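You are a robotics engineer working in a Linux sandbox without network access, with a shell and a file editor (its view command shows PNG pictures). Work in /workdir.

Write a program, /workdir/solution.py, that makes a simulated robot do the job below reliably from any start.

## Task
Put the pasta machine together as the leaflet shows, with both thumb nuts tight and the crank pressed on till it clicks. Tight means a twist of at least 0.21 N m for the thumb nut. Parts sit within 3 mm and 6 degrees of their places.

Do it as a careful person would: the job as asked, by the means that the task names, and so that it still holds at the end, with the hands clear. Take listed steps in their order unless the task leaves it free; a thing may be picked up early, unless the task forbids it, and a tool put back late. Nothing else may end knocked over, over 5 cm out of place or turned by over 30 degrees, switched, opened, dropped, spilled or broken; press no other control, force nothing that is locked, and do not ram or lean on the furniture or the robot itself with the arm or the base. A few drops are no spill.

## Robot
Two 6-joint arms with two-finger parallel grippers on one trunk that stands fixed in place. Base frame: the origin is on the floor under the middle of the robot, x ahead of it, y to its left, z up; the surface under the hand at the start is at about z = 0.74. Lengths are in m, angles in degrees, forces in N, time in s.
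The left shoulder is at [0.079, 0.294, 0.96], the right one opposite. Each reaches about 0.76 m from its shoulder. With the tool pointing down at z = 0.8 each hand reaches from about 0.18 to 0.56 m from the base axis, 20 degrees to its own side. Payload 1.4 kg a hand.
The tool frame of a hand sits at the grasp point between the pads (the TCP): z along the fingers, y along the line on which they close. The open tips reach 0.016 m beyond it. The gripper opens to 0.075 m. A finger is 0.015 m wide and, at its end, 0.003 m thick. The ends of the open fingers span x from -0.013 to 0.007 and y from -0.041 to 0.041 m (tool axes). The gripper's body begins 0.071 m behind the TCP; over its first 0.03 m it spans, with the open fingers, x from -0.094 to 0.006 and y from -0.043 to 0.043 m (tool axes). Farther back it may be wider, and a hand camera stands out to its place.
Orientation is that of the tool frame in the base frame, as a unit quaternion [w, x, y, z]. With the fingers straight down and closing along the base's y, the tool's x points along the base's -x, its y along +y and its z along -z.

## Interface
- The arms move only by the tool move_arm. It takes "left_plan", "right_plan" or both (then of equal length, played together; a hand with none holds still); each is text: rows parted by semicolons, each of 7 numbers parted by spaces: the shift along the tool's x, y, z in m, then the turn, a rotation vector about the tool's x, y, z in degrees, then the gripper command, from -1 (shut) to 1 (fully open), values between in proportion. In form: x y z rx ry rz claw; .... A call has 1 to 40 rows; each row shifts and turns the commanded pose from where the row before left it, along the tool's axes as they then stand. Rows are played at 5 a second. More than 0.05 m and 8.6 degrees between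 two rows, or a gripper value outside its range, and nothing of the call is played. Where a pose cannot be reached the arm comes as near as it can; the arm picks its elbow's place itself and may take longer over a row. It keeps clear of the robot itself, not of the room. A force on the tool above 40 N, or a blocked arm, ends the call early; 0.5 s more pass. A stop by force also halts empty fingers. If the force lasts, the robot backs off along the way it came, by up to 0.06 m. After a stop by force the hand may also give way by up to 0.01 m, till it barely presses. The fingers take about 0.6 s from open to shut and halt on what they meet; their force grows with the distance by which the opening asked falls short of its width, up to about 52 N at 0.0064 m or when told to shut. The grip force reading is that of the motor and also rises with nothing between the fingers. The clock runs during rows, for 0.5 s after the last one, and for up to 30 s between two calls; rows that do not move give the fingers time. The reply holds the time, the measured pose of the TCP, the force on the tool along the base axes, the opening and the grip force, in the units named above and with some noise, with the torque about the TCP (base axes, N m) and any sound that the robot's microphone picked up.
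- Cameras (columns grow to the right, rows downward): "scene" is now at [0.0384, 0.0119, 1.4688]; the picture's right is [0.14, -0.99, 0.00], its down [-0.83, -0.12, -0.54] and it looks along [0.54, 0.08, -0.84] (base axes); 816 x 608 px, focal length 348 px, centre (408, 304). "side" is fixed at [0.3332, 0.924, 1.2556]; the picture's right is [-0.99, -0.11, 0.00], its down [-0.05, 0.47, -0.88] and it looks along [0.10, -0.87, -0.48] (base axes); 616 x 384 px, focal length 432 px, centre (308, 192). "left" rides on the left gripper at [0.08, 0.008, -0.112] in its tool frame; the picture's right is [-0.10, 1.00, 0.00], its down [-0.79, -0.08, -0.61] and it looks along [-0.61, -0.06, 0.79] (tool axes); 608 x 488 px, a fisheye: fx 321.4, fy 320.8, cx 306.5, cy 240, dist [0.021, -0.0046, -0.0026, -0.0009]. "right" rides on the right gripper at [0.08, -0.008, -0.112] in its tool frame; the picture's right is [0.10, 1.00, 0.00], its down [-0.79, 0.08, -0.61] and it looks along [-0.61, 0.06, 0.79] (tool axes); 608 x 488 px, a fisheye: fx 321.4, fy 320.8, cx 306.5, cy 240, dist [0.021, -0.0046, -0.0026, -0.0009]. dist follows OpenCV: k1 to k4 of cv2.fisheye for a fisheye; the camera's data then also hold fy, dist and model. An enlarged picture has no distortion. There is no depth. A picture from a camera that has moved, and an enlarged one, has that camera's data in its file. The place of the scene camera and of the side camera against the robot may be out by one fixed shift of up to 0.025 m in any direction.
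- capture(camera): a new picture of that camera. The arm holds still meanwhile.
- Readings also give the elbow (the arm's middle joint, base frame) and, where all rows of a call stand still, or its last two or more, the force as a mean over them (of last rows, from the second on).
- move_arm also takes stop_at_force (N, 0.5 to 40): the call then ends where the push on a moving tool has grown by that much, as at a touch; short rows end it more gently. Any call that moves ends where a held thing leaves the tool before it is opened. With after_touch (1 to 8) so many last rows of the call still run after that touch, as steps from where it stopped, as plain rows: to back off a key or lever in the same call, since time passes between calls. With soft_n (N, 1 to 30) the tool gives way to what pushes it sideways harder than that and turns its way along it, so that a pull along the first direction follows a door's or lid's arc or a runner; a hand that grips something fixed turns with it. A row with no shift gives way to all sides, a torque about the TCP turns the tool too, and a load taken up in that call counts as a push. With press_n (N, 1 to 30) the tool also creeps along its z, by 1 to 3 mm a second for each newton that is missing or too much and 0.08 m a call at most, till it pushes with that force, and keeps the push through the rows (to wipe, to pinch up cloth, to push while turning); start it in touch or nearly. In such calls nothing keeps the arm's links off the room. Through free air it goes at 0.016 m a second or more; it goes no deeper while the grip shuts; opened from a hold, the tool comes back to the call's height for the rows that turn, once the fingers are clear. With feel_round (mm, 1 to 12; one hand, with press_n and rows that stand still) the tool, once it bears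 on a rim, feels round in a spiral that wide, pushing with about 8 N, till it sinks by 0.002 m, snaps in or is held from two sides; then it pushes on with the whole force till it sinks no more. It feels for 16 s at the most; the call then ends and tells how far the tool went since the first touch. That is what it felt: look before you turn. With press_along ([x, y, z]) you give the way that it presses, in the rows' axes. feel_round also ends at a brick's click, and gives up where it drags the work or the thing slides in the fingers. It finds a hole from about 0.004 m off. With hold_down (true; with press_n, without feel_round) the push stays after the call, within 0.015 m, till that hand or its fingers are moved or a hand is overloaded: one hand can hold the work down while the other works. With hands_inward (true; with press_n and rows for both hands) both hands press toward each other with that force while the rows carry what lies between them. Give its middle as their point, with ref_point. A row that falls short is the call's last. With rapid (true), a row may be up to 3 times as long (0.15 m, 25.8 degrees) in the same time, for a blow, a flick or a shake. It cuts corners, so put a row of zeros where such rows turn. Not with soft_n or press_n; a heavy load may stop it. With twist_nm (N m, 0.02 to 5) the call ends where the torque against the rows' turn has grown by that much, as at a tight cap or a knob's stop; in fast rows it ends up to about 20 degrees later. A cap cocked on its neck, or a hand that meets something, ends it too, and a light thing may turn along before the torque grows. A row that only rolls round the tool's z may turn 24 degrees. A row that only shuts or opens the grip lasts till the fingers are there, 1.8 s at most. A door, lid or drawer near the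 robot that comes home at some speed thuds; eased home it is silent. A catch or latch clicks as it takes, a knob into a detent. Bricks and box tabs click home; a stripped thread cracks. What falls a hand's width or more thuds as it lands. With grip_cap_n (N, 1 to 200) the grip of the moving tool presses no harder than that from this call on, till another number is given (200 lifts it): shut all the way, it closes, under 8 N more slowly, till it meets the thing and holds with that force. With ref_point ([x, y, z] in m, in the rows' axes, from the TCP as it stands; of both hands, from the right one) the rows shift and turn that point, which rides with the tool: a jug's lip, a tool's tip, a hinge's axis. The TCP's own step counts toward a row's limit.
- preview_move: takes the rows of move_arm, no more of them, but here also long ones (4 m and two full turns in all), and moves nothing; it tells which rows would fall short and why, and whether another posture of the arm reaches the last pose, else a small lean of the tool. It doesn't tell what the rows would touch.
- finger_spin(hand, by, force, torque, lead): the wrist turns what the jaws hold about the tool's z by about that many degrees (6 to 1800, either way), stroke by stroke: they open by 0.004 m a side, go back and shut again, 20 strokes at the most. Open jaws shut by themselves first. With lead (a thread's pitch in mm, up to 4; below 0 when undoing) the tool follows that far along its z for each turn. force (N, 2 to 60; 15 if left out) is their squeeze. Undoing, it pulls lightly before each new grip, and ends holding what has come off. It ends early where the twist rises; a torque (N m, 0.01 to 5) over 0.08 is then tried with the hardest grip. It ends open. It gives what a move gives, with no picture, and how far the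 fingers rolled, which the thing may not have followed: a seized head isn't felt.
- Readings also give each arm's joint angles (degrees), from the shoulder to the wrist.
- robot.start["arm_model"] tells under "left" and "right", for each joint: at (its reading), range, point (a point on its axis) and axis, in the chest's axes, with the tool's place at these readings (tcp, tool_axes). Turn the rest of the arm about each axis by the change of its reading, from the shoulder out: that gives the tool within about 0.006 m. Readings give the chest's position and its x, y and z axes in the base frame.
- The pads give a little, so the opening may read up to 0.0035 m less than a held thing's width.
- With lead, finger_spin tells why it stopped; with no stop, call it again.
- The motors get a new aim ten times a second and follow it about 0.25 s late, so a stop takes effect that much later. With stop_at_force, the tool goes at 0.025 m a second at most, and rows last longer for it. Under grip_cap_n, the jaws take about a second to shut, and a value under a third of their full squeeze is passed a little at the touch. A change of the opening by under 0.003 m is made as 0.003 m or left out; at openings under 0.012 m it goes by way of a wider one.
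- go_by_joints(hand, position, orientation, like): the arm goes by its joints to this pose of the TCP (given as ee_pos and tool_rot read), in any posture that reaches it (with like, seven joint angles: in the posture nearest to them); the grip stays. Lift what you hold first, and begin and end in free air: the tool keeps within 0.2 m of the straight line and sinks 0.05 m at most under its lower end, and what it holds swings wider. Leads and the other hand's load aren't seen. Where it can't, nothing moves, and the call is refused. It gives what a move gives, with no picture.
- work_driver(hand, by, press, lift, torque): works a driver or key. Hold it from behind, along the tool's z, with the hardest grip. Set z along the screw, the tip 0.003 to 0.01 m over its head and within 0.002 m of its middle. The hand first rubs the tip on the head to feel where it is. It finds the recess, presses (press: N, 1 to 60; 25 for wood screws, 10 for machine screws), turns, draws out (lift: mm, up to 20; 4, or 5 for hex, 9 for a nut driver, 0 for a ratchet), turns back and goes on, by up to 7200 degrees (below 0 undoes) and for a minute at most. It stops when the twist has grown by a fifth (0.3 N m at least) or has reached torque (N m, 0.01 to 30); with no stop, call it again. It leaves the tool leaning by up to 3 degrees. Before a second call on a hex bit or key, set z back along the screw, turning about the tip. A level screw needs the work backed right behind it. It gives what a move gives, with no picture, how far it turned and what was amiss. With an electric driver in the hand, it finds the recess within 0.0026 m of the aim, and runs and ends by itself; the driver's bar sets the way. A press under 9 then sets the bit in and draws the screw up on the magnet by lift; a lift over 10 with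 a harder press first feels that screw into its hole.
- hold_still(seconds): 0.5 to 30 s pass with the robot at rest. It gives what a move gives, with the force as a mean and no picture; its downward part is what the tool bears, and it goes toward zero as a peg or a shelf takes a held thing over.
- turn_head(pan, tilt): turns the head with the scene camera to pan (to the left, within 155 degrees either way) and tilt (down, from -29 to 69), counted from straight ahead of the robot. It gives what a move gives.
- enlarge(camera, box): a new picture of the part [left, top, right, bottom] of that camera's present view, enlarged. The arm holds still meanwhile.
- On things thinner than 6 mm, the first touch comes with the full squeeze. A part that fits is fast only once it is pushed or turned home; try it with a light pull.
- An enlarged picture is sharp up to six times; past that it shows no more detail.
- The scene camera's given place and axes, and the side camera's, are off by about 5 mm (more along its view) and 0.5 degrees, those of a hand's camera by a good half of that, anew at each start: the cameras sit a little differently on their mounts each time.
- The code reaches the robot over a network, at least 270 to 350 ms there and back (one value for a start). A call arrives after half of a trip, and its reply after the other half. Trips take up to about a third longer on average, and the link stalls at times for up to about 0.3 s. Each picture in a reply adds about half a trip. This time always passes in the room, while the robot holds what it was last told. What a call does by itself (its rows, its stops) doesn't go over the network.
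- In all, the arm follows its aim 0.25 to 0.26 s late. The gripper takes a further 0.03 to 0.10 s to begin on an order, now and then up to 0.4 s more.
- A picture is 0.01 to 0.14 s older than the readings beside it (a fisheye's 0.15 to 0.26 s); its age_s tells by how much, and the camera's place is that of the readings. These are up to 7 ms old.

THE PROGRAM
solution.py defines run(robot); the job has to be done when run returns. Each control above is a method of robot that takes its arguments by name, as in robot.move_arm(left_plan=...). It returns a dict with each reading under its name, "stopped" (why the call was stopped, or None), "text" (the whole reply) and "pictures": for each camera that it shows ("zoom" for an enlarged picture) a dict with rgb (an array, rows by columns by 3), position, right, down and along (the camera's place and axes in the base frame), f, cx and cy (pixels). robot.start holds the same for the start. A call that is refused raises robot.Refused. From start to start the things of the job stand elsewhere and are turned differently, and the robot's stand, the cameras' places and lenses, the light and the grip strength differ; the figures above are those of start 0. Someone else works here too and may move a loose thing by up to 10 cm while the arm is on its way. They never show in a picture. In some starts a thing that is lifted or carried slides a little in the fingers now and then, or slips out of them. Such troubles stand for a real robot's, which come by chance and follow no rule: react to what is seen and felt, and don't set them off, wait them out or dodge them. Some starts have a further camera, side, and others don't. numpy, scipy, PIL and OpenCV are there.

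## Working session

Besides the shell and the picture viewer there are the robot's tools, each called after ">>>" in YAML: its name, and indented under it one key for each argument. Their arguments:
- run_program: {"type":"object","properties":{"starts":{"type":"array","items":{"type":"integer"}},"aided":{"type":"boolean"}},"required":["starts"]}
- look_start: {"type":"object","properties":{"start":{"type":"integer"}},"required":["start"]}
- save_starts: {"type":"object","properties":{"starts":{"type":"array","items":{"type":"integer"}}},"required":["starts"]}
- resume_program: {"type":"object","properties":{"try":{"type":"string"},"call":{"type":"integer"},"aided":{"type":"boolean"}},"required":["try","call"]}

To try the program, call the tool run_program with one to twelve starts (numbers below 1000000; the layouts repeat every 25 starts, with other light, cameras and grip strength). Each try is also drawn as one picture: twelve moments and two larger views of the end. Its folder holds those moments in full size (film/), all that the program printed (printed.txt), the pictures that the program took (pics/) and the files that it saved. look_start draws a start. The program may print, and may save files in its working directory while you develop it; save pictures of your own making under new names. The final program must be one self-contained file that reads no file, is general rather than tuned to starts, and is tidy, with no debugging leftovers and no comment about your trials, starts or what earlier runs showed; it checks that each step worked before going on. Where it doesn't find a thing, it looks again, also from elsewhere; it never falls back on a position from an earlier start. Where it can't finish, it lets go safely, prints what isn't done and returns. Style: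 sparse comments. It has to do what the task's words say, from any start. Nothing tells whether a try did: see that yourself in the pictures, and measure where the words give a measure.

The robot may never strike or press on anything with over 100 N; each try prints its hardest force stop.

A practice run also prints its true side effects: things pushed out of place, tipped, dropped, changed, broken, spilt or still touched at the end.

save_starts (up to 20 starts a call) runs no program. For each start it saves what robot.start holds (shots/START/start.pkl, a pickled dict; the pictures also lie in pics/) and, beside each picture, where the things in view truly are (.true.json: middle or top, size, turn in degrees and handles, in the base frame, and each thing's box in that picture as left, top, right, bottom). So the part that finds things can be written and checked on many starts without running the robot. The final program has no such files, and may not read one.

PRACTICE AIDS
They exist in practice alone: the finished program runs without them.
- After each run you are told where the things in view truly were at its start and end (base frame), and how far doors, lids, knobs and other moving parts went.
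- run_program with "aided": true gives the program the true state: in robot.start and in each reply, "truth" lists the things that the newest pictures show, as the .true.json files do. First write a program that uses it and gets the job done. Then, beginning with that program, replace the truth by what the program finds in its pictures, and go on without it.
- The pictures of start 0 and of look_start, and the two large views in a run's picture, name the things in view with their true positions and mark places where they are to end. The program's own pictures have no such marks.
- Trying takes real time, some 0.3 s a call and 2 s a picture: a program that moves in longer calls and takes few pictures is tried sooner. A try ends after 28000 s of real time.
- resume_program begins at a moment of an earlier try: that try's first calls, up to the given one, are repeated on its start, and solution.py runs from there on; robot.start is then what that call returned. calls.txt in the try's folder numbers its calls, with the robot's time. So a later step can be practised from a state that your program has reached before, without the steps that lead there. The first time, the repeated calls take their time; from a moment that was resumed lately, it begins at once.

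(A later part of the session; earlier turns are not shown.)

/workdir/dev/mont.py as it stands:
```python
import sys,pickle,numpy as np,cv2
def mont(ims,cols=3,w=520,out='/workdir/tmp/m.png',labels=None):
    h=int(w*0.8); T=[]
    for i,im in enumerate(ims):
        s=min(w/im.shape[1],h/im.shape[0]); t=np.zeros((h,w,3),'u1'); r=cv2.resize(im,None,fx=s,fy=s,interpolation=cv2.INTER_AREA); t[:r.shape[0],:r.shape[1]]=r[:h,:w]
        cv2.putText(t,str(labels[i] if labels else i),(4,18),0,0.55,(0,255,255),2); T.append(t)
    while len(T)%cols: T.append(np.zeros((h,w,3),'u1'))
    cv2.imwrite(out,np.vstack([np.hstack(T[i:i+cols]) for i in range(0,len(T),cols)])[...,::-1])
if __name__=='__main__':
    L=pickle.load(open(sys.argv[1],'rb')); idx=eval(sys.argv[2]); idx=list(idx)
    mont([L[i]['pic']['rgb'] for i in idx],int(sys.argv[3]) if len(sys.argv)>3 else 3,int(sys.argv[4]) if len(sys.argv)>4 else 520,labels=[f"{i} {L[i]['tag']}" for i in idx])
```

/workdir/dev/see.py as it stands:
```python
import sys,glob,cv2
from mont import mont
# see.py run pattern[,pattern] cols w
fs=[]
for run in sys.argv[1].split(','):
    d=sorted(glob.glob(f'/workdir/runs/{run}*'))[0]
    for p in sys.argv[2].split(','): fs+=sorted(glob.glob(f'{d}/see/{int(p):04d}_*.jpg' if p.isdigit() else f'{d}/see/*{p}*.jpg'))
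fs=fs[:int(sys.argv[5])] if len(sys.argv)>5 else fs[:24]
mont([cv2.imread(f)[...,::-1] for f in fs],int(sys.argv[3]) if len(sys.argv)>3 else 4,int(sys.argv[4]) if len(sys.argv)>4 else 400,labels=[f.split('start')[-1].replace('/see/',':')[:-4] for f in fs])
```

>>> run_program:
  starts: [105,110,111,112,114,115,117,120]
  aided: true

```text
start 105: the program ran to its end; ended at 2456 s after 1105 calls; force stops 0; side effects: none; picture: runs/044_start105/film.png
truly, at the start (base frame, m): pasta machine frame middle [0.516, 0.063, 0.823], turned -150.0 degrees; drive roller middle [0.464, 0.396, 0.769], turned 8.0 degrees; smooth roller middle [0.524, 0.411, 0.769], turned 8.0 degrees; grooved roller middle [0.585, 0.42, 0.769], turned 8.0 degrees; grooved roller middle [0.647, 0.429, 0.769], turned 8.0 degrees; gear middle [0.37, 0.495, 0.764], turned 8.0 degrees; gear middle [0.378, 0.443, 0.764], turned 8.0 degrees; gear middle [0.385, 0.392, 0.764], turned 8.0 degrees; gear middle [0.393, 0.34, 0.764], turned 8.0 degrees; bearing block middle [0.371, -0.164, 0.763], turned 80.0 degrees; bearing block middle [0.404, -0.085, 0.75], turned 101.0 degrees; bearing block middle [0.623, -0.113, 0.75], turned 85.0 degrees; bearing block middle [0.445, -0.243, 0.763], turned -48.0 degrees; keeper bar middle [0.635, -0.177, 0.756], turned -95.0 degrees; keeper bar middle [0.629, -0.244, 0.756], turned -95.0 degrees; feed table middle [0.511, -0.201, 0.763], turned -95.0 degrees
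truly, at the end (base frame, m): pasta machine frame middle [0.466, 0.061, 0.823], turned -53.0 degrees; drive roller middle [0.493, 0.055, 0.82], turned 37.0 degrees; smooth roller middle [0.488, 0.06, 0.851], turned 37.0 degrees; grooved roller middle [0.431, 0.017, 0.82], turned 37.0 degrees; grooved roller middle [0.431, 0.017, 0.851], turned 37.0 degrees; gear middle [0.384, 0.08, 0.85], turned 37.0 degrees; gear middle [0.385, 0.08, 0.82], turned 37.0 degrees; gear middle [0.441, 0.124, 0.85], turned -143.0 degrees; gear middle [0.441, 0.125, 0.82], turned 37.0 degrees; bearing block middle [0.528, 0.007, 0.872], turned 127.0 degrees; bearing block middle [0.45, 0.113, 0.872], turned 127.0 degrees; bearing block middle [0.392, 0.069, 0.872], turned -53.0 degrees; bearing block middle [0.471, -0.036, 0.872], turned -53.0 degrees; keeper bar middle [0.421, 0.091, 0.889], turned -53.0 degrees; keeper bar middle [0.499, -0.014, 0.889], turned -53.0 degrees; feed table middle [0.511, -0.201, 0.763], turned -95.0 degrees

start 110: the program ran to its end; ended at 3172 s after 1461 calls; force stops 0; side effects: none; picture: runs/044_start110/film.png
truly, at the start (base frame, m): pasta machine frame middle [0.519, -0.038, 0.823], turned 8.0 degrees; drive roller middle [0.403, 0.233, 0.769], turned 1.0 degrees; smooth roller middle [0.465, 0.24, 0.769], turned 1.0 degrees; grooved roller middle [0.527, 0.24, 0.769], turned 1.0 degrees; grooved roller middle [0.589, 0.241, 0.769], turned 1.0 degrees; gear middle [0.324, 0.344, 0.764], turned 1.0 degrees; gear middle [0.325, 0.292, 0.764], turned 1.0 degrees; gear middle [0.325, 0.24, 0.764], turned 1.0 degrees; gear middle [0.325, 0.188, 0.764], turned 1.0 degrees; bearing block middle [0.297, -0.42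, 0.763], turned 123.0 degrees; bearing block middle [0.352, -0.352, 0.763], turned 156.0 degrees; bearing block middle [0.374, -0.399, 0.763], turned -24.0 degrees; bearing block middle [0.43, -0.385, 0.763], turned 8.0 degrees; keeper bar middle [0.556, -0.307, 0.756], turned -106.0 degrees; keeper bar middle [0.549, -0.359, 0.756], turned -92.0 degrees; feed table middle [0.427, -0.277, 0.759], turned 89.0 degrees
truly, at the end (base frame, m): pasta machine frame middle [0.438, -0.072, 0.823], turned -102.0 degrees; drive roller middle [0.451, -0.096, 0.82], turned 168.0 degrees; smooth roller middle [0.452, -0.089, 0.851], turned -12.0 degrees; grooved roller middle [0.382, -0.075, 0.82], turned -12.0 degrees; grooved roller middle [0.381, -0.074, 0.851], turned -12.0 degrees; gear middle [0.416, 0.022, 0.76], turned 83.0 degrees; gear middle [0.491, 0.007, 0.76], turned 29.0 degrees; gear middle [0.469, -0.011, 0.82], turned 168.0 degrees; gear middle [0.399, 0.002, 0.82], turned 168.0 degrees; bearing block middle [0.466, -0.026, 0.872], turned 78.0 degrees; bearing block middle [0.367, -0.139, 0.872], turned -102.0 degrees; bearing block middle [0.438, -0.154, 0.872], turned 78.0 degrees; bearing block middle [0.395, -0.01, 0.872], turned 78.0 degrees; keeper bar middle [0.43, -0.018, 0.889], turned -102.0 degrees; keeper bar middle [0.403, -0.147, 0.889], turned -102.0 degrees; feed table middle [0.51, -0.102, 0.829], turned 78.0 degrees

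start 111: the program ran to its end; ended at 3188 s after 1188 calls; force stops 0; side effects: none; picture: runs/044_start111/film.png
truly, at the start (base frame, m): pasta machine frame middle [0.547, 0.01, 0.823], turned -120.0 degrees; drive roller middle [0.457, 0.332, 0.769], turned 0.0 degrees; smooth roller middle [0.519, 0.339, 0.769], turned 0.0 degrees; grooved roller middle [0.581, 0.339, 0.769], turned 0.0 degrees; grooved roller middle [0.643, 0.34, 0.769], turned 0.0 degrees; gear middle [0.378, 0.443, 0.764], turned 0.0 degrees; gear middle [0.378, 0.391, 0.764], turned 0.0 degrees; gear middle [0.379, 0.339, 0.764], turned 0.0 degrees; gear middle [0.379, 0.287, 0.764], turned 0.0 degrees; bearing block middle [0.311, -0.237, 0.75], turned 68.0 degrees; bearing block middle [0.486, -0.179, 0.763], turned 82.0 degrees; bearing block middle [0.309, -0.28, 0.75], turned 180.0 degrees; bearing block middle [0.397, -0.406, 0.763], turned 16.0 degrees; keeper bar middle [0.631, -0.186, 0.756], turned -98.0 degrees; keeper bar middle [0.674, -0.261, 0.756], turned -79.0 degrees; feed table middle [0.502, -0.262, 0.762], turned 38.0 degrees
truly, at the end (base frame, m): pasta machine frame middle [0.438, 0.046, 0.823], turned -95.0 degrees; drive roller middle [0.453, 0.024, 0.82], turned -5.0 degrees; smooth roller middle [0.454, 0.03, 0.851], turned 175.0 degrees; grooved roller middle [0.382, 0.035, 0.82], turned 175.0 degrees; grooved roller middle [0.383, 0.035, 0.851], turned 175.0 degrees; gear middle [0.389, 0.115, 0.85], turned -5.0 degrees; gear middle [0.389, 0.115, 0.82], turned -5.0 degrees; gear middle [0.461, 0.109, 0.82], turned -5.0 degrees; gear middle [0.461, 0.11, 0.85], turned -5.0 degrees; bearing block middle [0.46, 0.096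, 0.872], turned -95.0 degrees; bearing block middle [0.388, 0.102, 0.872], turned 85.0 degrees; bearing block middle [0.449, -0.036, 0.872], turned -95.0 degrees; bearing block middle [0.376, -0.03, 0.872], turned 85.0 degrees; keeper bar middle [0.412, -0.032, 0.889], turned -95.0 degrees; keeper bar middle [0.423, 0.099, 0.889], turned -95.0 degrees; feed table middle [0.514, 0.025, 0.829], turned 85.0 degrees

start 112: the program ran to its end; ended at 4681 s after 1420 calls; force stops 0; side effects: none; picture: runs/044_start112/film.png
truly, at the start (base frame, m): pasta machine frame middle [0.499, 0.147, 0.823], turned 165.0 degrees; drive roller middle [0.404, 0.43, 0.769], turned 2.0 degrees; smooth roller middle [0.466, 0.439, 0.769], turned 2.0 degrees; grooved roller middle [0.528, 0.441, 0.769], turned 2.0 degrees; grooved roller middle [0.59, 0.443, 0.769], turned 2.0 degrees; gear middle [0.322, 0.539, 0.764], turned 2.0 degrees; gear middle [0.324, 0.487, 0.764], turned 2.0 degrees; gear middle [0.326, 0.435, 0.764], turned 2.0 degrees; gear middle [0.328, 0.383, 0.764], turned 2.0 degrees; bearing block middle [0.524, -0.229, 0.763], turned -88.0 degrees; bearing block middle [0.322, -0.041, 0.754], turned 96.0 degrees; bearing block middle [0.363, -0.202, 0.763], turned -153.0 degrees; bearing block middle [0.327, -0.313, 0.763], turned 100.0 degrees; keeper bar middle [0.477, -0.1, 0.756], turned -4.0 degrees; keeper bar middle [0.591, -0.189, 0.756], turned 169.0 degrees; feed table middle [0.32, -0.131, 0.759], turned 5.0 degrees
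truly, at the end (base frame, m): pasta machine frame middle [0.388, 0.139, 0.823], turned -108.0 degrees; drive roller middle [0.398, 0.114, 0.82], turned -18.0 degrees; smooth roller middle [0.399, 0.119, 0.851], turned 162.0 degrees; grooved roller middle [0.331, 0.142, 0.82], turned -19.0 degrees; grooved roller middle [0.331, 0.142, 0.851], turned -18.0 degrees; gear middle [0.356, 0.217, 0.82], turned -19.0 degrees; gear middle [0.424, 0.195, 0.82], turned -18.0 degrees; gear middle [0.434, 0.292, 0.752], turned -105.0 degrees; gear middle [0.367, 0.234, 0.76], turned 83.0 degrees; bearing block middle [0.42, 0.182, 0.872], turned 72.0 degrees; bearing block middle [0.352, 0.205, 0.872], turned 72.0 degrees; bearing block middle [0.379, 0.057, 0.872], turned -108.0 degrees; bearing block middle [0.31, 0.08, 0.872], turned 72.0 degrees; keeper bar middle [0.385, 0.193, 0.889], turned 72.0 degrees; keeper bar middle [0.344, 0.069, 0.889], turned 72.0 degrees; feed table middle [0.477, 0.1, 0.826], turned -75.0 degrees

start 114: the program ran to its end; ended at 2978 s after 552 calls; force stops 0; side effects: none; picture: runs/044_start114/film.png
truly, at the start (base frame, m): pasta machine frame middle [0.405, -0.119, 0.823], turned 0.0 degrees; drive roller middle [0.325, 0.238, 0.769], turned 0.0 degrees; smooth roller middle [0.387, 0.244, 0.769], turned 0.0 degrees; grooved roller middle [0.449, 0.244, 0.769], turned 0.0 degrees; grooved roller middle [0.511, 0.244, 0.769], turned 0.0 degrees; gear middle [0.247, 0.349, 0.764], turned 0.0 degrees; gear middle [0.247, 0.297, 0.764], turned 0.0 degrees; gear middle [0.247, 0.245, 0.764], turned 0.0 degrees; gear middle [0.247, 0.193, 0.764], turned 0.0 degrees; bearing block middle [0.209, -0.233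, 0.75], turned -71.0 degrees; bearing block middle [0.307, -0.242, 0.754], turned 72.0 degrees; bearing block middle [0.402, -0.415, 0.763], turned 123.0 degrees; bearing block middle [0.409, -0.355, 0.763], turned -97.0 degrees; keeper bar middle [0.483, -0.296, 0.756], turned 94.0 degrees; keeper bar middle [0.532, -0.401, 0.755], turned -111.0 degrees; feed table middle [0.262, -0.357, 0.758], turned 145.0 degrees
truly, at the end (base frame, m): pasta machine frame middle [0.383, -0.088, 0.823], turned -111.0 degrees; drive roller middle [0.161, 0.046, 0.755], turned -49.0 degrees; smooth roller middle [0.387, 0.244, 0.769], turned 0.0 degrees; grooved roller middle [0.327, -0.083, 0.82], turned 159.0 degrees; grooved roller middle [0.511, 0.244, 0.769], turned 0.0 degrees; gear middle [0.247, 0.349, 0.764], turned 0.0 degrees; gear middle [0.247, 0.297, 0.764], turned 0.0 degrees; gear middle [0.247, 0.245, 0.764], turned 0.0 degrees; gear middle [0.247, 0.193, 0.764], turned 0.0 degrees; bearing block middle [0.209, -0.233, 0.75], turned -71.0 degrees; bearing block middle [0.307, -0.242, 0.754], turned 72.0 degrees; bearing block middle [0.402, -0.415, 0.763], turned 123.0 degrees; bearing block middle [0.409, -0.355, 0.763], turned -97.0 degrees; keeper bar middle [0.483, -0.296, 0.756], turned 94.0 degrees; keeper bar middle [0.532, -0.401, 0.755], turned -111.0 degrees; feed table middle [0.262, -0.357, 0.758], turned 145.0 degrees

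start 115: the program ran to its end; ended at 4605 s after 1612 calls; force stops 0; side effects: none; picture: runs/044_start115/film.png
truly, at the start (base frame, m): pasta machine frame middle [0.48, -0.225, 0.823], turned -176.0 degrees; drive roller middle [0.384, 0.093, 0.769], turned 1.0 degrees; smooth roller middle [0.446, 0.101, 0.769], turned 1.0 degrees; grooved roller middle [0.508, 0.102, 0.769], turned 1.0 degrees; grooved roller middle [0.57, 0.104, 0.769], turned 1.0 degrees; gear middle [0.303, 0.203, 0.764], turned 1.0 degrees; gear middle [0.304, 0.151, 0.764], turned 1.0 degrees; gear middle [0.306, 0.099, 0.764], turned 1.0 degrees; gear middle [0.307, 0.047, 0.764], turned 1.0 degrees; bearing block middle [0.291, -0.399, 0.754], turned -62.0 degrees; bearing block middle [0.386, -0.398, 0.754], turned -103.0 degrees; bearing block middle [0.301, -0.531, 0.763], turned -62.0 degrees; bearing block middle [0.24, -0.645, 0.763], turned -119.0 degrees; keeper bar middle [0.556, -0.396, 0.751], turned 99.0 degrees; keeper bar middle [0.5, -0.556, 0.756], turned -105.0 degrees; feed table middle [0.457, -0.48, 0.759], turned 7.0 degrees
truly, at the end (base frame, m): pasta machine frame middle [0.409, -0.228, 0.823], turned -124.0 degrees; drive roller middle [0.412, -0.255, 0.82], turned 146.0 degrees; smooth roller middle [0.416, -0.25, 0.851], turned -34.0 degrees; grooved roller middle [0.356, -0.21, 0.851], turned 146.0 degrees; grooved roller middle [0.356, -0.21, 0.82], turned -34.0 degrees; gear middle [0.302, 0.203, 0.764], turned 1.0 degrees; gear middle [0.379, -0.023, 0.764], turned -48.0 degrees; gear middle [0.46, -0.184, 0.82], turned 146.0 degrees; gear middle [0.4, -0.145, 0.82], turned -34.0 degrees; bearing block middle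 [0.392, -0.156, 0.872], turned 56.0 degrees; bearing block middle [0.319, -0.265, 0.872], turned -124.0 degrees; bearing block middle [0.378, -0.305, 0.872], turned -124.0 degrees; bearing block middle [0.453, -0.195, 0.872], turned 56.0 degrees; keeper bar middle [0.349, -0.286, 0.889], turned 56.0 degrees; keeper bar middle [0.423, -0.176, 0.889], turned -124.0 degrees; feed table middle [0.465, -0.283, 0.829], turned 56.0 degrees

start 117: the program ran to its end; ended at 3453 s after 1384 calls; force stops 0; side effects: none; picture: runs/044_start117/film.png
truly, at the start (base frame, m): pasta machine frame middle [0.545, 0.039, 0.823], turned 3.0 degrees; drive roller middle [0.394, 0.341, 0.769], turned 0.0 degrees; smooth roller middle [0.456, 0.347, 0.769], turned 0.0 degrees; grooved roller middle [0.518, 0.347, 0.769], turned 0.0 degrees; grooved roller middle [0.58, 0.346, 0.769], turned 0.0 degrees; gear middle [0.317, 0.453, 0.764], turned 0.0 degrees; gear middle [0.317, 0.401, 0.764], turned 0.0 degrees; gear middle [0.316, 0.349, 0.764], turned 0.0 degrees; gear middle [0.316, 0.297, 0.764], turned 0.0 degrees; bearing block middle [0.374, -0.335, 0.763], turned 35.0 degrees; bearing block middle [0.298, -0.281, 0.763], turned 166.0 degrees; bearing block middle [0.483, -0.318, 0.763], turned 145.0 degrees; bearing block middle [0.3, -0.148, 0.754], turned -97.0 degrees; keeper bar middle [0.559, -0.203, 0.756], turned -121.0 degrees; keeper bar middle [0.568, -0.304, 0.756], turned -39.0 degrees; feed table middle [0.418, -0.189, 0.755], turned 83.0 degrees
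truly, at the end (base frame, m): pasta machine frame middle [0.412, 0.019, 0.823], turned -96.0 degrees; drive roller middle [0.428, -0.004, 0.82], turned 174.0 degrees; smooth roller middle [0.428, 0.003, 0.851], turned -6.0 degrees; grooved roller middle [0.357, 0.009, 0.82], turned -6.0 degrees; grooved roller middle [0.356, 0.009, 0.851], turned -6.0 degrees; gear middle [0.365, 0.088, 0.82], turned 174.0 degrees; gear middle [0.431, 0.089, 0.76], turned 100.0 degrees; gear middle [0.364, 0.089, 0.85], turned 174.0 degrees; gear middle [0.436, 0.082, 0.82], turned 174.0 degrees; bearing block middle [0.35, -0.056, 0.872], turned 84.0 degrees; bearing block middle [0.421, -0.064, 0.872], turned -96.0 degrees; bearing block middle [0.363, 0.075, 0.872], turned -96.0 degrees; bearing block middle [0.435, 0.068, 0.872], turned 84.0 degrees; keeper bar middle [0.386, -0.061, 0.889], turned -96.0 degrees; keeper bar middle [0.399, 0.071, 0.889], turned -96.0 degrees; feed table middle [0.488, -0.004, 0.829], turned 83.0 degrees

start 120: the program ran to its end; ended at 3376 s after 1195 calls; force stops 0; side effects: none; picture: runs/044_start120/film.png
truly, at the start (base frame, m): pasta machine frame middle [0.446, 0.078, 0.823], turned 89.0 degrees; drive roller middle [0.381, 0.384, 0.769], turned 4.0 degrees; smooth roller middle [0.443, 0.395, 0.769], turned 4.0 degrees; grooved roller middle [0.505, 0.399, 0.769], turned 4.0 degrees; grooved roller middle [0.567, 0.403, 0.769], turned 4.0 degrees; gear middle [0.296, 0.49, 0.764], turned 4.0 degrees; gear middle [0.3, 0.438, 0.764], turned 4.0 degrees; gear middle [0.303, 0.386, 0.764], turned 4.0 degrees; gear middle [0.307, 0.334, 0.764], turned 4.0 degrees; bearing block middle [0.495, -0.359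, 0.763], turned -26.0 degrees; bearing block middle [0.287, -0.096, 0.754], turned -133.0 degrees; bearing block middle [0.349, -0.141, 0.763], turned 103.0 degrees; bearing block middle [0.255, -0.284, 0.763], turned 159.0 degrees; keeper bar middle [0.431, -0.113, 0.756], turned 125.0 degrees; keeper bar middle [0.535, -0.245, 0.756], turned -119.0 degrees; feed table middle [0.374, -0.23, 0.76], turned 21.0 degrees
truly, at the end (base frame, m): pasta machine frame middle [0.328, 0.053, 0.823], turned -99.0 degrees; drive roller middle [0.342, 0.03, 0.82], turned 171.0 degrees; smooth roller middle [0.343, 0.036, 0.851], turned -9.0 degrees; grooved roller middle [0.272, 0.046, 0.82], turned -9.0 degrees; grooved roller middle [0.272, 0.046, 0.851], turned -9.0 degrees; gear middle [0.284, 0.125, 0.82], turned -9.0 degrees; gear middle [0.284, 0.125, 0.85], turned -9.0 degrees; gear middle [0.355, 0.115, 0.85], turned -9.0 degrees; gear middle [0.355, 0.115, 0.82], turned 171.0 degrees; bearing block middle [0.282, 0.112, 0.872], turned -99.0 degrees; bearing block middle [0.324, 0.046, 0.763], turned 31.0 degrees; bearing block middle [0.333, -0.03, 0.872], turned -99.0 degrees; bearing block middle [0.262, -0.018, 0.872], turned -99.0 degrees; keeper bar middle [0.318, 0.106, 0.889], turned -99.0 degrees; keeper bar middle [0.297, -0.024, 0.889], turned -99.0 degrees; feed table middle [0.403, 0.027, 0.829], turned -99.0 degrees
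```

```bash
cd /workdir; for d in runs/044_start*; do echo "== $d"; grep -h "DROP\|SETBACK\|SKIPPED\|LOOSE\|Error" $d/log.txt | grep -v "let fall" | cut -c1-170 | awk '{k=$2" "$3" "$4" "$5; if(k!=p) print; p=k}' | grep -v LOOSE | head -44; done
```

```text
== runs/044_start105
148 DROP end gear [-97.92 -53.65 106.16]
150 SETBACK the gear has slipped out of the hand
326 SETBACK the block lies otherwise than planned for
387 SETBACK no way to fit the front gear side block
577 DROP end block [-50.82 21.33 185.77]
579 SETBACK the block has slipped out of the hand
636 DROP hover keeper [-51.53 -19.80 182.82]
638 SETBACK the keeper has slipped out of the hand
903 SETBACK no way to fit the feed table
913 SETBACK no way to fit the feed table
923 SETBACK no way to fit the feed table
933 SETBACK no way to fit the feed table
943 SETBACK no way to fit the feed table
953 SETBACK no way to fit the feed table
953 SKIPPED (feed table)
971 SETBACK the right arm was stopped: stopped in row 4 (right hand): the held thing left the tool; the commanded pose is now the measured one
971 SETBACK the crank has slipped out of the hand
1048 SETBACK no free way for the left arm
1067 SETBACK no free way for the left arm
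1086 SETBACK no free way for the left arm
1104 SETBACK no free way for the left arm
1104 SKIPPED (crank)
== runs/044_start110
266 DROP end gear [-97.18 17.08 134.17]
268 SETBACK the gear has slipped out of the hand
328 SETBACK the gear was not gripped
356 DROP end gear [-96.60 -51.99 135.50]
358 SETBACK the gear has slipped out of the hand
400 SETBACK the gear is not where it was seen
417 SETBACK the gear is not where it was seen
433 SETBACK the gear is not where it was seen
433 SKIPPED (upper front gear upper back gear)
539 DROP hover block [-51.72 16.41 161.08]
541 SETBACK the block has slipped out of the hand
689 SETBACK Traceback (most recent call last):
AttributeError: 'NoneType' object has no attribute 'seat'
706 SETBACK Traceback (most recent call last):
AttributeError: 'NoneType' object has no attribute 'seat'
804 DROP end guard [-115.57 -18.53 135.24]
806 SETBACK the guard has slipped out of the hand
929 SETBACK the guard does not go in
1047 SETBACK the guard does not go in
1157 SETBACK the guard does not go in
1269 SETBACK the guard does not go in
1381 SETBACK the guard does not go in
1381 SKIPPED (guard)
== runs/044_start111
92 DROP end grooved roller [15.53 -55.68 185.11]
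94 SETBACK the grooved roller has slipped out of the hand
229 DROP mid smooth roller [-66.16 30.28 212.58]
231 SETBACK the smooth roller has slipped out of the hand
305 DROP mid gear [-280.97 -9.54 100.71]
307 SETBACK the gear has slipped out of the hand
419 DROP mid block [144.96 14.12 165.23]
421 SETBACK the block has slipped out of the hand
484 SETBACK the block is not where it was seen
496 SETBACK the block is not where it was seen
529 SETBACK the block lies otherwise than planned for
620 SETBACK the block lies otherwise than planned for
632 SETBACK the block lies otherwise than planned for
759 DROP mid nut [-103.83 -55.03 170.31]
761 SETBACK the nut has slipped out of the hand
885 SETBACK the nut lies otherwise than planned for
1023 DROP hover guard [-90.91 -17.87 110.47]
1025 SETBACK the guard has slipped out of the hand
== runs/044_start112
82 SETBACK the frame sticks
107 DROP hover grooved roller [13.11 -55.36 161.50]
109 SETBACK the grooved roller has slipped out of the hand
195 DROP hover gear [-96.53 -53.22 80.13]
197 SETBACK the gear has slipped out of the hand
250 DROP mid gear [-144.80 -7.59 108.86]
252 SETBACK the gear has slipped out of the hand
328 SETBACK no gear was found
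442 SETBACK no way to fit the upper front gear
526 SETBACK the gear is not where it was seen
608 SETBACK no way to fit the upper front gear
625 SETBACK the gear is not where it was seen
693 SETBACK the gear is not where it was seen
730 SETBACK the gear is not where it was seen
730 SKIPPED (upper front gear upper back gear)
781 DROP mid block [164.35 13.62 178.55]
783 SETBACK the block has slipped out of the hand
960 DROP hover nut [-50.82 -19.63 187.33]
962 SETBACK the nut has slipped out of the hand
1060 SETBACK the nut was not gripped
1143 SETBACK Traceback (most recent call last):
AttributeError: 'NoneType' object has no attribute 'seat'
1153 SETBACK Traceback (most recent call last):
AttributeError: 'NoneType' object has no attribute 'seat'
1296 SETBACK the guard does not go in
1330 DROP hover feed table [13.16 78.79 112.66]
1332 SETBACK the feed table has slipped out of the hand
1347 SETBACK the left arm was stopped: something is in its way
1359 SETBACK the left arm was stopped: something is in its way
1359 SKIPPED (feed table guard)
1369 SETBACK no way to fit the crank
1379 SETBACK no way to fit the crank
1389 SETBACK no way to fit the crank
1399 SETBACK no way to fit the crank
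1409 SETBACK no way to fit the crank
1419 SETBACK no way to fit the crank
1419 SKIPPED (crank)
== runs/044_start114
135 DROP mid drive roller [-39.25 -21.66 239.84]
137 SETBACK the drive roller has slipped out of the hand
233 SETBACK the drive roller is not where it was seen
333 SETBACK the drive roller lies otherwise than planned for
343 SETBACK no way to fit the lower back roller
450 SETBACK the drive roller is not where it was seen
551 SETBACK the drive roller is not where it was seen
551 SKIPPED (lower back roller)
== runs/044_start115
123 SETBACK the left arm was stopped: stopped in row 4 (left hand): the held thing left the tool; the commanded pose is now the measured one
123 SETBACK the grooved roller has slipped out of the hand
238 DROP mid smooth roller [-82.93 -17.36 216.56]
240 SETBACK the smooth roller has slipped out of the hand
367 DROP mid gear [-168.88 -183.74 104.10]
369 SETBACK the gear has slipped out of the hand
383 SETBACK the gear is not where it was seen
397 SETBACK the gear lies otherwise than planned for
411 SETBACK the gear lies otherwise than planned for
425 SETBACK the gear lies otherwise than planned for
439 SETBACK the gear lies otherwise than planned for
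439 SKIPPED (upper front gear upper back gear)
462 DROP mid block [207.52 51.58 146.35]
464 SETBACK the block has slipped out of the hand
485 DROP mid block [146.10 39.41 133.14]
487 SETBACK the block has slipped out of the hand
675 SETBACK the block is not where it was seen
689 SETBACK the block lies otherwise than planned for
727 SETBACK the right arm was stopped: something is in its way
746 SETBACK the right arm was stopped: something is in its way
866 SETBACK the back gear side block does not go in
1069 SETBACK the nut is not where it was seen
1104 SETBACK the nut is not where it was seen
1141 SETBACK the nut lies otherwise than planned for
1177 SETBACK the nut lies otherwise than planned for
1267 SETBACK the nut is not where it was seen
1305 SETBACK the nut is not where it was seen
1305 SKIPPED (gear side nut)
1319 SETBACK Traceback (most recent call last):
AttributeError: 'NoneType' object has no attribute 'seat'
1333 SETBACK Traceback (most recent call last):
AttributeError: 'NoneType' object has no attribute 'seat'
1395 DROP mid guard [-60.88 34.05 268.61]
1397 SETBACK the guard has slipped out of the hand
1423 DROP mid feed table [39.44 104.39 157.07]
1425 SETBACK the feed table has slipped out of the hand
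1543 DROP end crank [160.83 42.24 106.19]
1545 SETBACK the crank has slipped out of the hand
== runs/044_start117
137 DROP mid drive roller [-189.80 16.36 158.46]
139 SETBACK the drive roller has slipped out of the hand
296 DROP end gear [-99.09 16.95 136.62]
298 SETBACK the gear has slipped out of the hand
394 SETBACK the gear is not where it was seen
408 SETBACK the gear lies otherwise than planned for
422 SETBACK the gear is not where it was seen
500 SETBACK no way to fit the upper back gear
512 SETBACK no way to fit the upper back gear
567 SETBACK the gear lies otherwise than planned for
567 SKIPPED (upper back gear)
644 DROP end block [-51.75 -59.30 183.92]
646 SETBACK the block has slipped out of the hand
659 SETBACK the block is not where it was seen
678 SETBACK the block was not gripped
764 SETBACK no free way for the left arm
888 DROP hover nut [82.22 -16.29 189.59]
890 SETBACK the nut has slipped out of the hand
947 SETBACK Traceback (most recent call last):
AttributeError: 'NoneType' object has no attribute 'seat'
1037 DROP mid feed table [181.89 -7.17 214.88]
1039 SETBACK the feed table has slipped out of the hand
1176 SETBACK the guard does not go in
1287 SETBACK the guard does not go in
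== runs/044_start120
159 DROP end drive roller [20.31 18.82 186.50]
161 SETBACK the drive roller has slipped out of the hand
410 DROP mid block [133.00 31.75 149.07]
412 SETBACK the block has slipped out of the hand
452 SETBACK the block is not where it was seen
476 DROP mid block [47.81 8.05 212.23]
478 SETBACK the block has slipped out of the hand
499 SETBACK the block was not gripped
521 SETBACK the right arm was stopped: stopped in row 9 (right hand): the held thing left the tool; the commanded pose is now the measured one
521 SETBACK the block has slipped out of the hand
583 SETBACK no way to fit the back gear side block
594 SETBACK the block is not where it was seen
604 SETBACK no way to fit the back gear side block
614 SETBACK no way to fit the back gear side block
624 SETBACK no way to fit the back gear side block
634 SETBACK no way to fit the back gear side block
634 SKIPPED (back gear side block)
652 SETBACK the right arm was stopped: stopped in row 4 (right hand): the held thing left the tool; the commanded pose is now the measured one
652 SETBACK the keeper has slipped out of the hand
673 DROP end keeper [-48.84 -16.75 209.12]
675 SETBACK the keeper has slipped out of the hand
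778 DROP end nut [78.29 -19.75 212.78]
780 SETBACK the nut has slipped out of the hand
867 SETBACK no nut was found
891 DROP hover nut [-49.64 -17.16 189.54]
893 SETBACK the nut has slipped out of the hand
985 SETBACK no nut was found
985 SKIPPED (gear side nut crank side nut)
1061 DROP mid feed table [181.49 121.61 99.44]
1063 SETBACK the feed table has slipped out of the hand
```

```bash
cd /workdir; for d in runs/044_start*; do echo $d $(grep MARK $d/log.txt | tail -1); done; ls -l --time-style=full-iso runs/044_start105/ck | sort -k7 | sed -n '2p;$p'; df -h /workdir | tail -1; sed -n '/^86[0-9] /,/^915 /p' runs/044_start105/log.txt | cut -c1-220 | tail -22; cd dev; rm -f ../tmp/m.png; python3 see.py 044_start105 "0913_survey*" 1 1400
```

```text
runs/044_start105 1105 MARK end t=2456 real=5271 cpu=973
runs/044_start110 1461 MARK end t=3172 real=7909 cpu=1407
runs/044_start111 1188 MARK end t=3188 real=6890 cpu=1526
runs/044_start112 1420 MARK end t=4681 real=9278 cpu=2543
runs/044_start114 552 MARK end t=2977 real=7774 cpu=2519
runs/044_start115 1612 MARK end t=4605 real=10168 cpu=2885
runs/044_start117 1384 MARK end t=3453 real=7842 cpu=1642
runs/044_start120 1195 MARK end t=3376 real=7973 cpu=2127
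-rw-r--r-- 1 agent agent 5588945 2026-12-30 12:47:35.065003363 +0000 10.pkl
-rw-r--r-- 1 agent agent 5605056 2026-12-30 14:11:00.645214490 +0000 1105.pkl
/dev/vda        252G   37G   45G  46% /
1067 SETBACK no free way for the left arm
1067 way right 1 29.84 1 42.09 42.09 5.00 0
1075 SURVEY [467.75 67.53] -53.14 feed0.89
1075 MARK surveyed t=2381 real=5136 cpu=954
1075 LOOSE crank
1075 way right 1 42.07 3 17.78 28.65 1.00 0
1079 SEE seated crank 0.41 [11.53 -0.43 1.40] [-3.09 14.06 5.48] 1.00
1084 way left 1 42.07 1 23.26 23.26 -10.07 1
1086 SETBACK no free way for the left arm
1086 way right 2 24.15 1 42.09 42.09 5.00 0
1094 SURVEY [467.76 67.52] -53.14 feed0.89
1094 MARK surveyed t=2418 real=5209 cpu=964
1094 LOOSE crank
1094 way right 1 42.07 3 10.30 29.45 5.00 0
1098 SEE seated crank 0.39 [13.73 -0.13 -2.98] [-2.48 19.09 5.99] 1.00
1102 way left 1 42.07 1 23.26 23.26 -10.07 1
1104 SETBACK no free way for the left arm
1104 SKIPPED (crank)
1104 way right 3 29.08 1 42.09 42.09 5.00 0
1105 END
1105 MARK end t=2456 real=5271 cpu=973
1105 mem 617Traceback (most recent call last):
  File "/workdir/dev/see.py", line 9, in <module>
    mont([cv2.imread(f)[...,::-1] for f in fs],int(sys.argv[3]) if len(sys.argv)>3 else 4,int(sys.argv[4]) if len(sys.argv)>4 else 400,labels=[f.split('start')[-1].replace('/see/',':')[:-4] for f in fs])
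    ~~~~^^^^^^^^^^^^^^^^^^^^^^^^^^^^^^^^^^^^^^^^^^^^^^^^^^^^^^^^^^^^^^^^^^^^^^^^^^^^^^^^^^^^^^^^^^^^^^^^^^^^^^^^^^^^^^^^^^^^^^^^^^^^^^^^^^^^^^^^^^^^^^^^^^^^^^^^^^^^^^^^^^^^^^^^^^^^^^^^^^^^^^^^^^^^^^^^^^^
  File "/workdir/dev/mont.py", line 8, in mont
    cv2.imwrite(out,np.vstack([np.hstack(T[i:i+cols]) for i in range(0,len(T),cols)])[...,::-1])
                    ~~~~~~~~~^^^^^^^^^^^^^^^^^^^^^^^^^^^^^^^^^^^^^^^^^^^^^^^^^^^^^^^^
    return _nx.concatenate(arrs, 0, dtype=dtype, casting=casting)
           ~~~~~~~~~~~~~~~^^^^^^^^^^^^^^^^^^^^^^^^^^^^^^^^^^^^^^^
ValueError: need at least one array to concatenate
```

View /workdir/tmp/m.png

```text
The path /workdir/tmp/m.png does not exist. Please provide a valid path.
```

```bash
cd /workdir; ls runs/044_start105/see | grep survey | tr '\n' ' '; grep -n "plan\|SETBACK\|aside\|rake\|SURVEY\|MARK pulled" runs/044_start105/log.txt | awk -F: '$2+0>700' | cut -c1-160 | head -30; cd dev; rm -f ../tmp/m.png; python3 see.py 044_start105 "091[0-2]_survey*" 1 1400
```

```text
0010_survey.jpg 0158_survey.jpg 0334_survey.jpg 0395_survey.jpg 0587_survey.jpg 0646_survey.jpg 0911_survey.jpg 0921_survey.jpg 0931_survey.jpg 0941_survey.jpg 0951_survey.jpg 0961_survey.jpg 0979_survey.jpg 1056_survey.jpg 1075_survey.jpg 1094_survey.jpg 594:701 plan gear side nut [0.38 0.25 0.75] 1.33 (0 2) False
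643:761 plan crank side nut [0.36 -0.33 0.76] 4.22 (1 2) False
676:827 plan guard [0.65 -0.34 0.82] 42.43 (1 16) True
688:852 plan guard [0.68 0.08 0.81] 14.83 (0 49) True
701:873 plan guard [0.50 0.41 0.82] 1.41 (0 4) False
728:903 SETBACK no way to fit the feed table
730:911 SURVEY [467.86 67.43] -53.16 feed0.89 cran0.35
736:913 SETBACK no way to fit the feed table
738:921 SURVEY [467.84 67.45] -53.15 feed0.89 cran0.35
744:923 SETBACK no way to fit the feed table
746:931 SURVEY [467.85 67.46] -53.14 feed0.89 cran0.36
752:933 SETBACK no way to fit the feed table
754:941 SURVEY [467.86 67.44] -53.16 feed0.89 cran0.35
760:943 SETBACK no way to fit the feed table
762:951 SURVEY [467.86 67.43] -53.16 feed0.89 cran0.35
768:953 SETBACK no way to fit the feed table
771:961 SURVEY [467.84 67.45] -53.15 feed0.89 cran0.35
775:961 plan crank [0.49 -0.34 0.76] 7.11 (1 3) False
780:971 SETBACK the right arm was stopped: stopped in row 4 (right hand): the held thing left the tool; the commanded pose is now the measured one
781:971 SETBACK the crank has slipped out of the hand
783:979 SURVEY [467.86 67.44] -53.15 feed0.89 cran0.29
805:998 plan crank [0.49 -0.33 0.76] 11.44 (1 8) False
845:1048 SETBACK no free way for the left arm
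847:1056 SURVEY [467.77 67.50] -53.14 feed0.89
853:1067 SETBACK no free way for the left arm
855:1075 SURVEY [467.75 67.53] -53.14 feed0.89
861:1086 SETBACK no free way for the left arm
863:1094 SURVEY [467.76 67.52] -53.14 feed0.89
869:1104 SETBACK no free way for the left arm
```

View /workdir/tmp/m.png

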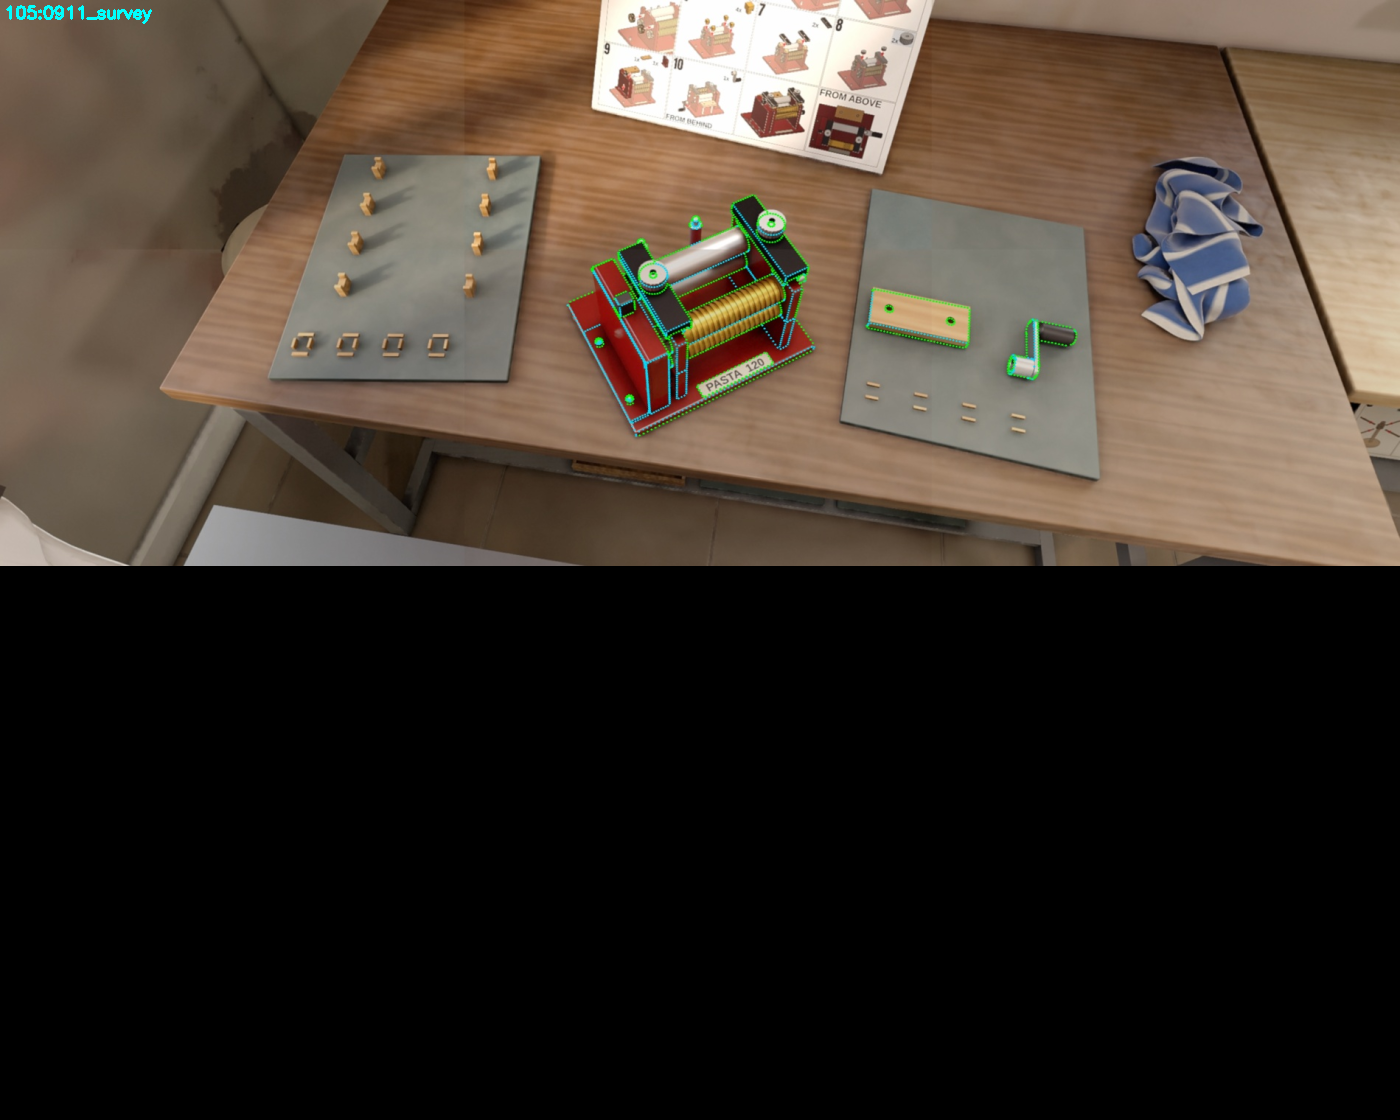

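```bash
cd /workdir; cat src/67_stand.py
```

```text
# ---------------------------------------------------------------- where the frame should stand

def rated_steps():
    """The leaflet's steps, each seat with the ways to hold its part when all parts before it are in."""
    steps, bodies = leaflet_steps(), [(FRAME, UPRIGHT)]
    for step in steps:
        for seat in step:
            seat.options = seat_options(seat, bodies + [(s.kind.shape, s.pose) for s in step if s is not seat])
        bodies += [(seat.kind.shape, seat.pose) for seat in step]
    return steps


MACHINE = [(FRAME, UPRIGHT), *((seat.kind.shape, seat.pose) for step in leaflet_steps() for seat in step)]
PRESSES = Pokes([(124.3, SLOTS[1], LOW_AXLE)], -32 * X, MACHINE)
BRACES = Pokes([(x, y, 156) for x in PLATES for y in SLOTS], -22 * Z, MACHINE)
NUDGES = {seat.label: Pokes([seat.pose[:3, 3] / MM - 7 * X], 6 * X, MACHINE[:-3], 19 * MM)
          for step in leaflet_steps() for seat in step if seat.kind.name == "gear"}


def pressing_costs(arms, frames, fixtures):
    """For each pose of the frame and each arm, the cost of pressing the crank on while the other arm holds it down."""
    presses = np.array([PRESSES.costs(arm, frames, fixtures, len(PRESSES.tools) // 70).min(1) for arm in arms])
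    braces = np.array([BRACES.costs(arm, frames, fixtures, len(BRACES.tools) // 40).min(1) for arm in arms])
    return np.minimum(presses, 60) + np.minimum(braces[::-1], 10)


def standing_costs(scene, arms, seats, poses):
    """How well each pose of the frame suits the seats that are still empty."""
    total, parts = pressing_costs(arms, poses, scene.fixtures).min(0), scene.loose()
    bare = copy.copy(scene)
    bare.frame = None
    for part in parts:
        local = np.einsum("nji,nj->ni", poses[:, :3, :3], part.middle - poses[:, :3, 3])
        tall = Box((-57, 87), (-78, 85), (-9, 170), RED).distance(local)
        total += 12 * (1 - ramp(tall, 0.04, 0.11)) ** 2
    for seat in seats:
        part, options = next((p for p in parts if p.kind is seat.kind), None), seat.options
        supply = np.full((len(arms), len(options.grips.costs)), RELAY + (15 if seat.kind.round else 3))
        if part:
            parts.remove(part)
            supply = np.minimum(supply, takings(bare, arms, part).holds)
        best = np.full(len(poses), 100.0)
        for arm, offered in zip(arms, supply):
            costs = options.costs + offered[options.index]
            order = np.argsort(costs)
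            unlike = np.unique(np.round(options.tools[order, :3, 0:3:2] * 4).reshape(-1, 6), axis=0, return_index=True)[1]
            few = order[np.sort(unlike)[:36]]
            tools, away = poses[:, None] @ options.tools[few], poses[:, None, :3, :3] @ seat.run_up
            rated = costs[few] + reach_costs(arm, tools, away)
            reached = np.isfinite(rated)
            for (shape, M), (centre, radius) in itertools.product(scene.fixtures, BALLS):
                places = ((tools @ np.r_[centre, 1])[..., :3] + away)[reached]
                rated[reached] += room_costs(shape.distance(apply(inv(M), places)) - radius, 0.02)
            best = np.minimum(best, rated.min(1))
        total += best
    return total


class Slides:
    """A grid of poses for the frame on the table, and the cheapest way to slide it to each."""

    STEP, TURN, SIZE, HOME = 15 * MM, 15, (27, 17, 24), (20, 8, 0)
    HOLDS = np.array([G for x in PLATES for G, _, _ in grips_at((x, MID_Y, 113), X, 12, (0, -22, 22), {0: 0}, both=True)])

    def __init__(self, scene, arms):
        self.scene, self.arms = scene, arms
        cells = np.indices(self.SIZE).reshape(3, -1).T
        self.poses, n = self.pose_at(cells), len(cells)
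        self.home = np.ravel_multi_index(self.HOME, self.SIZE)
        self.obstacles = self.outlines()
        self.room = self.room_at(self.poses)
        free = np.flatnonzero(self.room > min(6 * MM, self.room[self.home] - 2 * MM))
        tight = 4 * (1 - ramp(self.room, 0, 0.022)) ** 2
        links = []
        fitted = points_round([(part.kind.shape, part.seat) for part in scene.fitted()], 0.11 * Z)
        for layer, (arm, G) in enumerate(itertools.product(arms, self.HOLDS), 1):
            costs = np.full(n, np.inf)
            if clearance(G[None], 0.012, 0.034, fitted)[0] > MM:
                costs[free] = reach_costs(arm, self.poses[free] @ G, LIFT * Z) / 8 + tight[free] + lean_of(G) / 300
            held = np.flatnonzero(np.isfinite(costs))
            links += [(held, layer * n + held, np.full(len(held), 2.0)), (layer * n + held, held, np.full(len(held), 0.01))]
            for move in np.vstack([np.eye(3), -np.eye(3)]).astype(int):
                onward = np.ravel_multi_index((cells[held] + move).T, self.SIZE, mode=("clip", "clip", "wrap"))
                ok = np.isfinite(costs[onward]) & (onward != held)
                links.append((layer * n + held[ok], layer * n + onward[ok], (0.06 + costs[onward[ok]]) * (1 + abs(move[2]))))
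        sources, targets, costs = map(np.concatenate, zip(*links))
        graph = coo_matrix((costs, (sources, targets)), shape=[(layer + 1) * n] * 2).tocsr()
        costs, self.before = csgraph.dijkstra(graph, indices=self.home, return_predecessors=True)
        self.costs, self.coarse = costs[:n], np.all((cells - self.HOME)[:, :2] % 2 == 0, axis=1)

    def pose_at(self, cells):
        steps = cells - np.array(self.HOME)
        poses = spin(2, steps[:, 2] * self.TURN) @ pose(self.scene.frame)
        poses[:, :3, 3] = self.scene.frame[:3, 3] + steps[:, :2] * self.STEP @ self.scene.bench[:3, :2].T
        return poses

    def outlines(self):
        scene, bench = self.scene, self.scene.bench
        near = min(apply(inv(bench) @ M, SHAPES["mat"].corners)[:, 0].min() for M in scene.mats) - 0.04
        edge = apply(bench, np.linspace((near, -1, 0), (near, 1, 0), 200))
        things = gather([*scene.fixtures, *(part.body for part in scene.loose())], scene.frame[:3, 3], 0, 0.55, scene.cloth)
        points = np.vstack([edge, things[things[:, 2] < TABLE_Z + 0.17],
                            *(apply(M, SHAPES["mat"].skin(10 * MM)) for M in scene.mats)])[:, :2]
        return points[np.unique(np.round(points / 0.008), axis=0, return_index=True)[1]]

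    def room_at(self, poses):
        points = self.obstacles[np.all(np.abs(self.obstacles - poses[:, :2, 3].mean(0)) < 0.42, axis=1)]
        room = []
        for M in np.array_split(np.float32(poses), len(poses) // 200 + 1):
            x, y = (M[:, :2, :2].transpose(0, 2, 1) @ (np.float32(points.T) - M[:, :2, 3:])).transpose(1, 0, 2)
            room.append(np.maximum(np.abs(x) - FRAME.hi[0], np.abs(y) - FRAME.hi[1]).min(1))
        return np.concatenate(room)

    def best(self, seats):
        cells = np.flatnonzero(np.isfinite(self.costs) & self.coarse)
        costs = standing_costs(self.scene, self.arms, seats, self.poses[cells]) + 0.6 * self.costs[cells]
        costs += 6 * (1 - ramp(self.room[cells], 0, 0.03))
        costs -= 4 * (cells == self.home)
        note("stand", costs[cells == self.home], costs.min(), self.costs[cells[costs.argmin()]], self.poses[cells[costs.argmin()]][:2, 3], heading(self.poses[cells[costs.argmin()]][:3, 0]))  #dev
        return cells[costs.argmin()]

    def legs(self, cell):
        """The way to a cell as pulls, each with an arm, its hold on the frame, and the frame's poses."""
        nodes, n = [cell], len(self.poses)
        while nodes[-1] != self.home:
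            nodes.append(self.before[nodes[-1]])
        for layer, group in itertools.groupby(nodes[::-1], lambda node: node // n):
            if layer:
                arm, hold = divmod(layer - 1, len(self.HOLDS))
                yield self.arms[arm], self.HOLDS[hold], self.poses[np.array(list(group)) % n]
```

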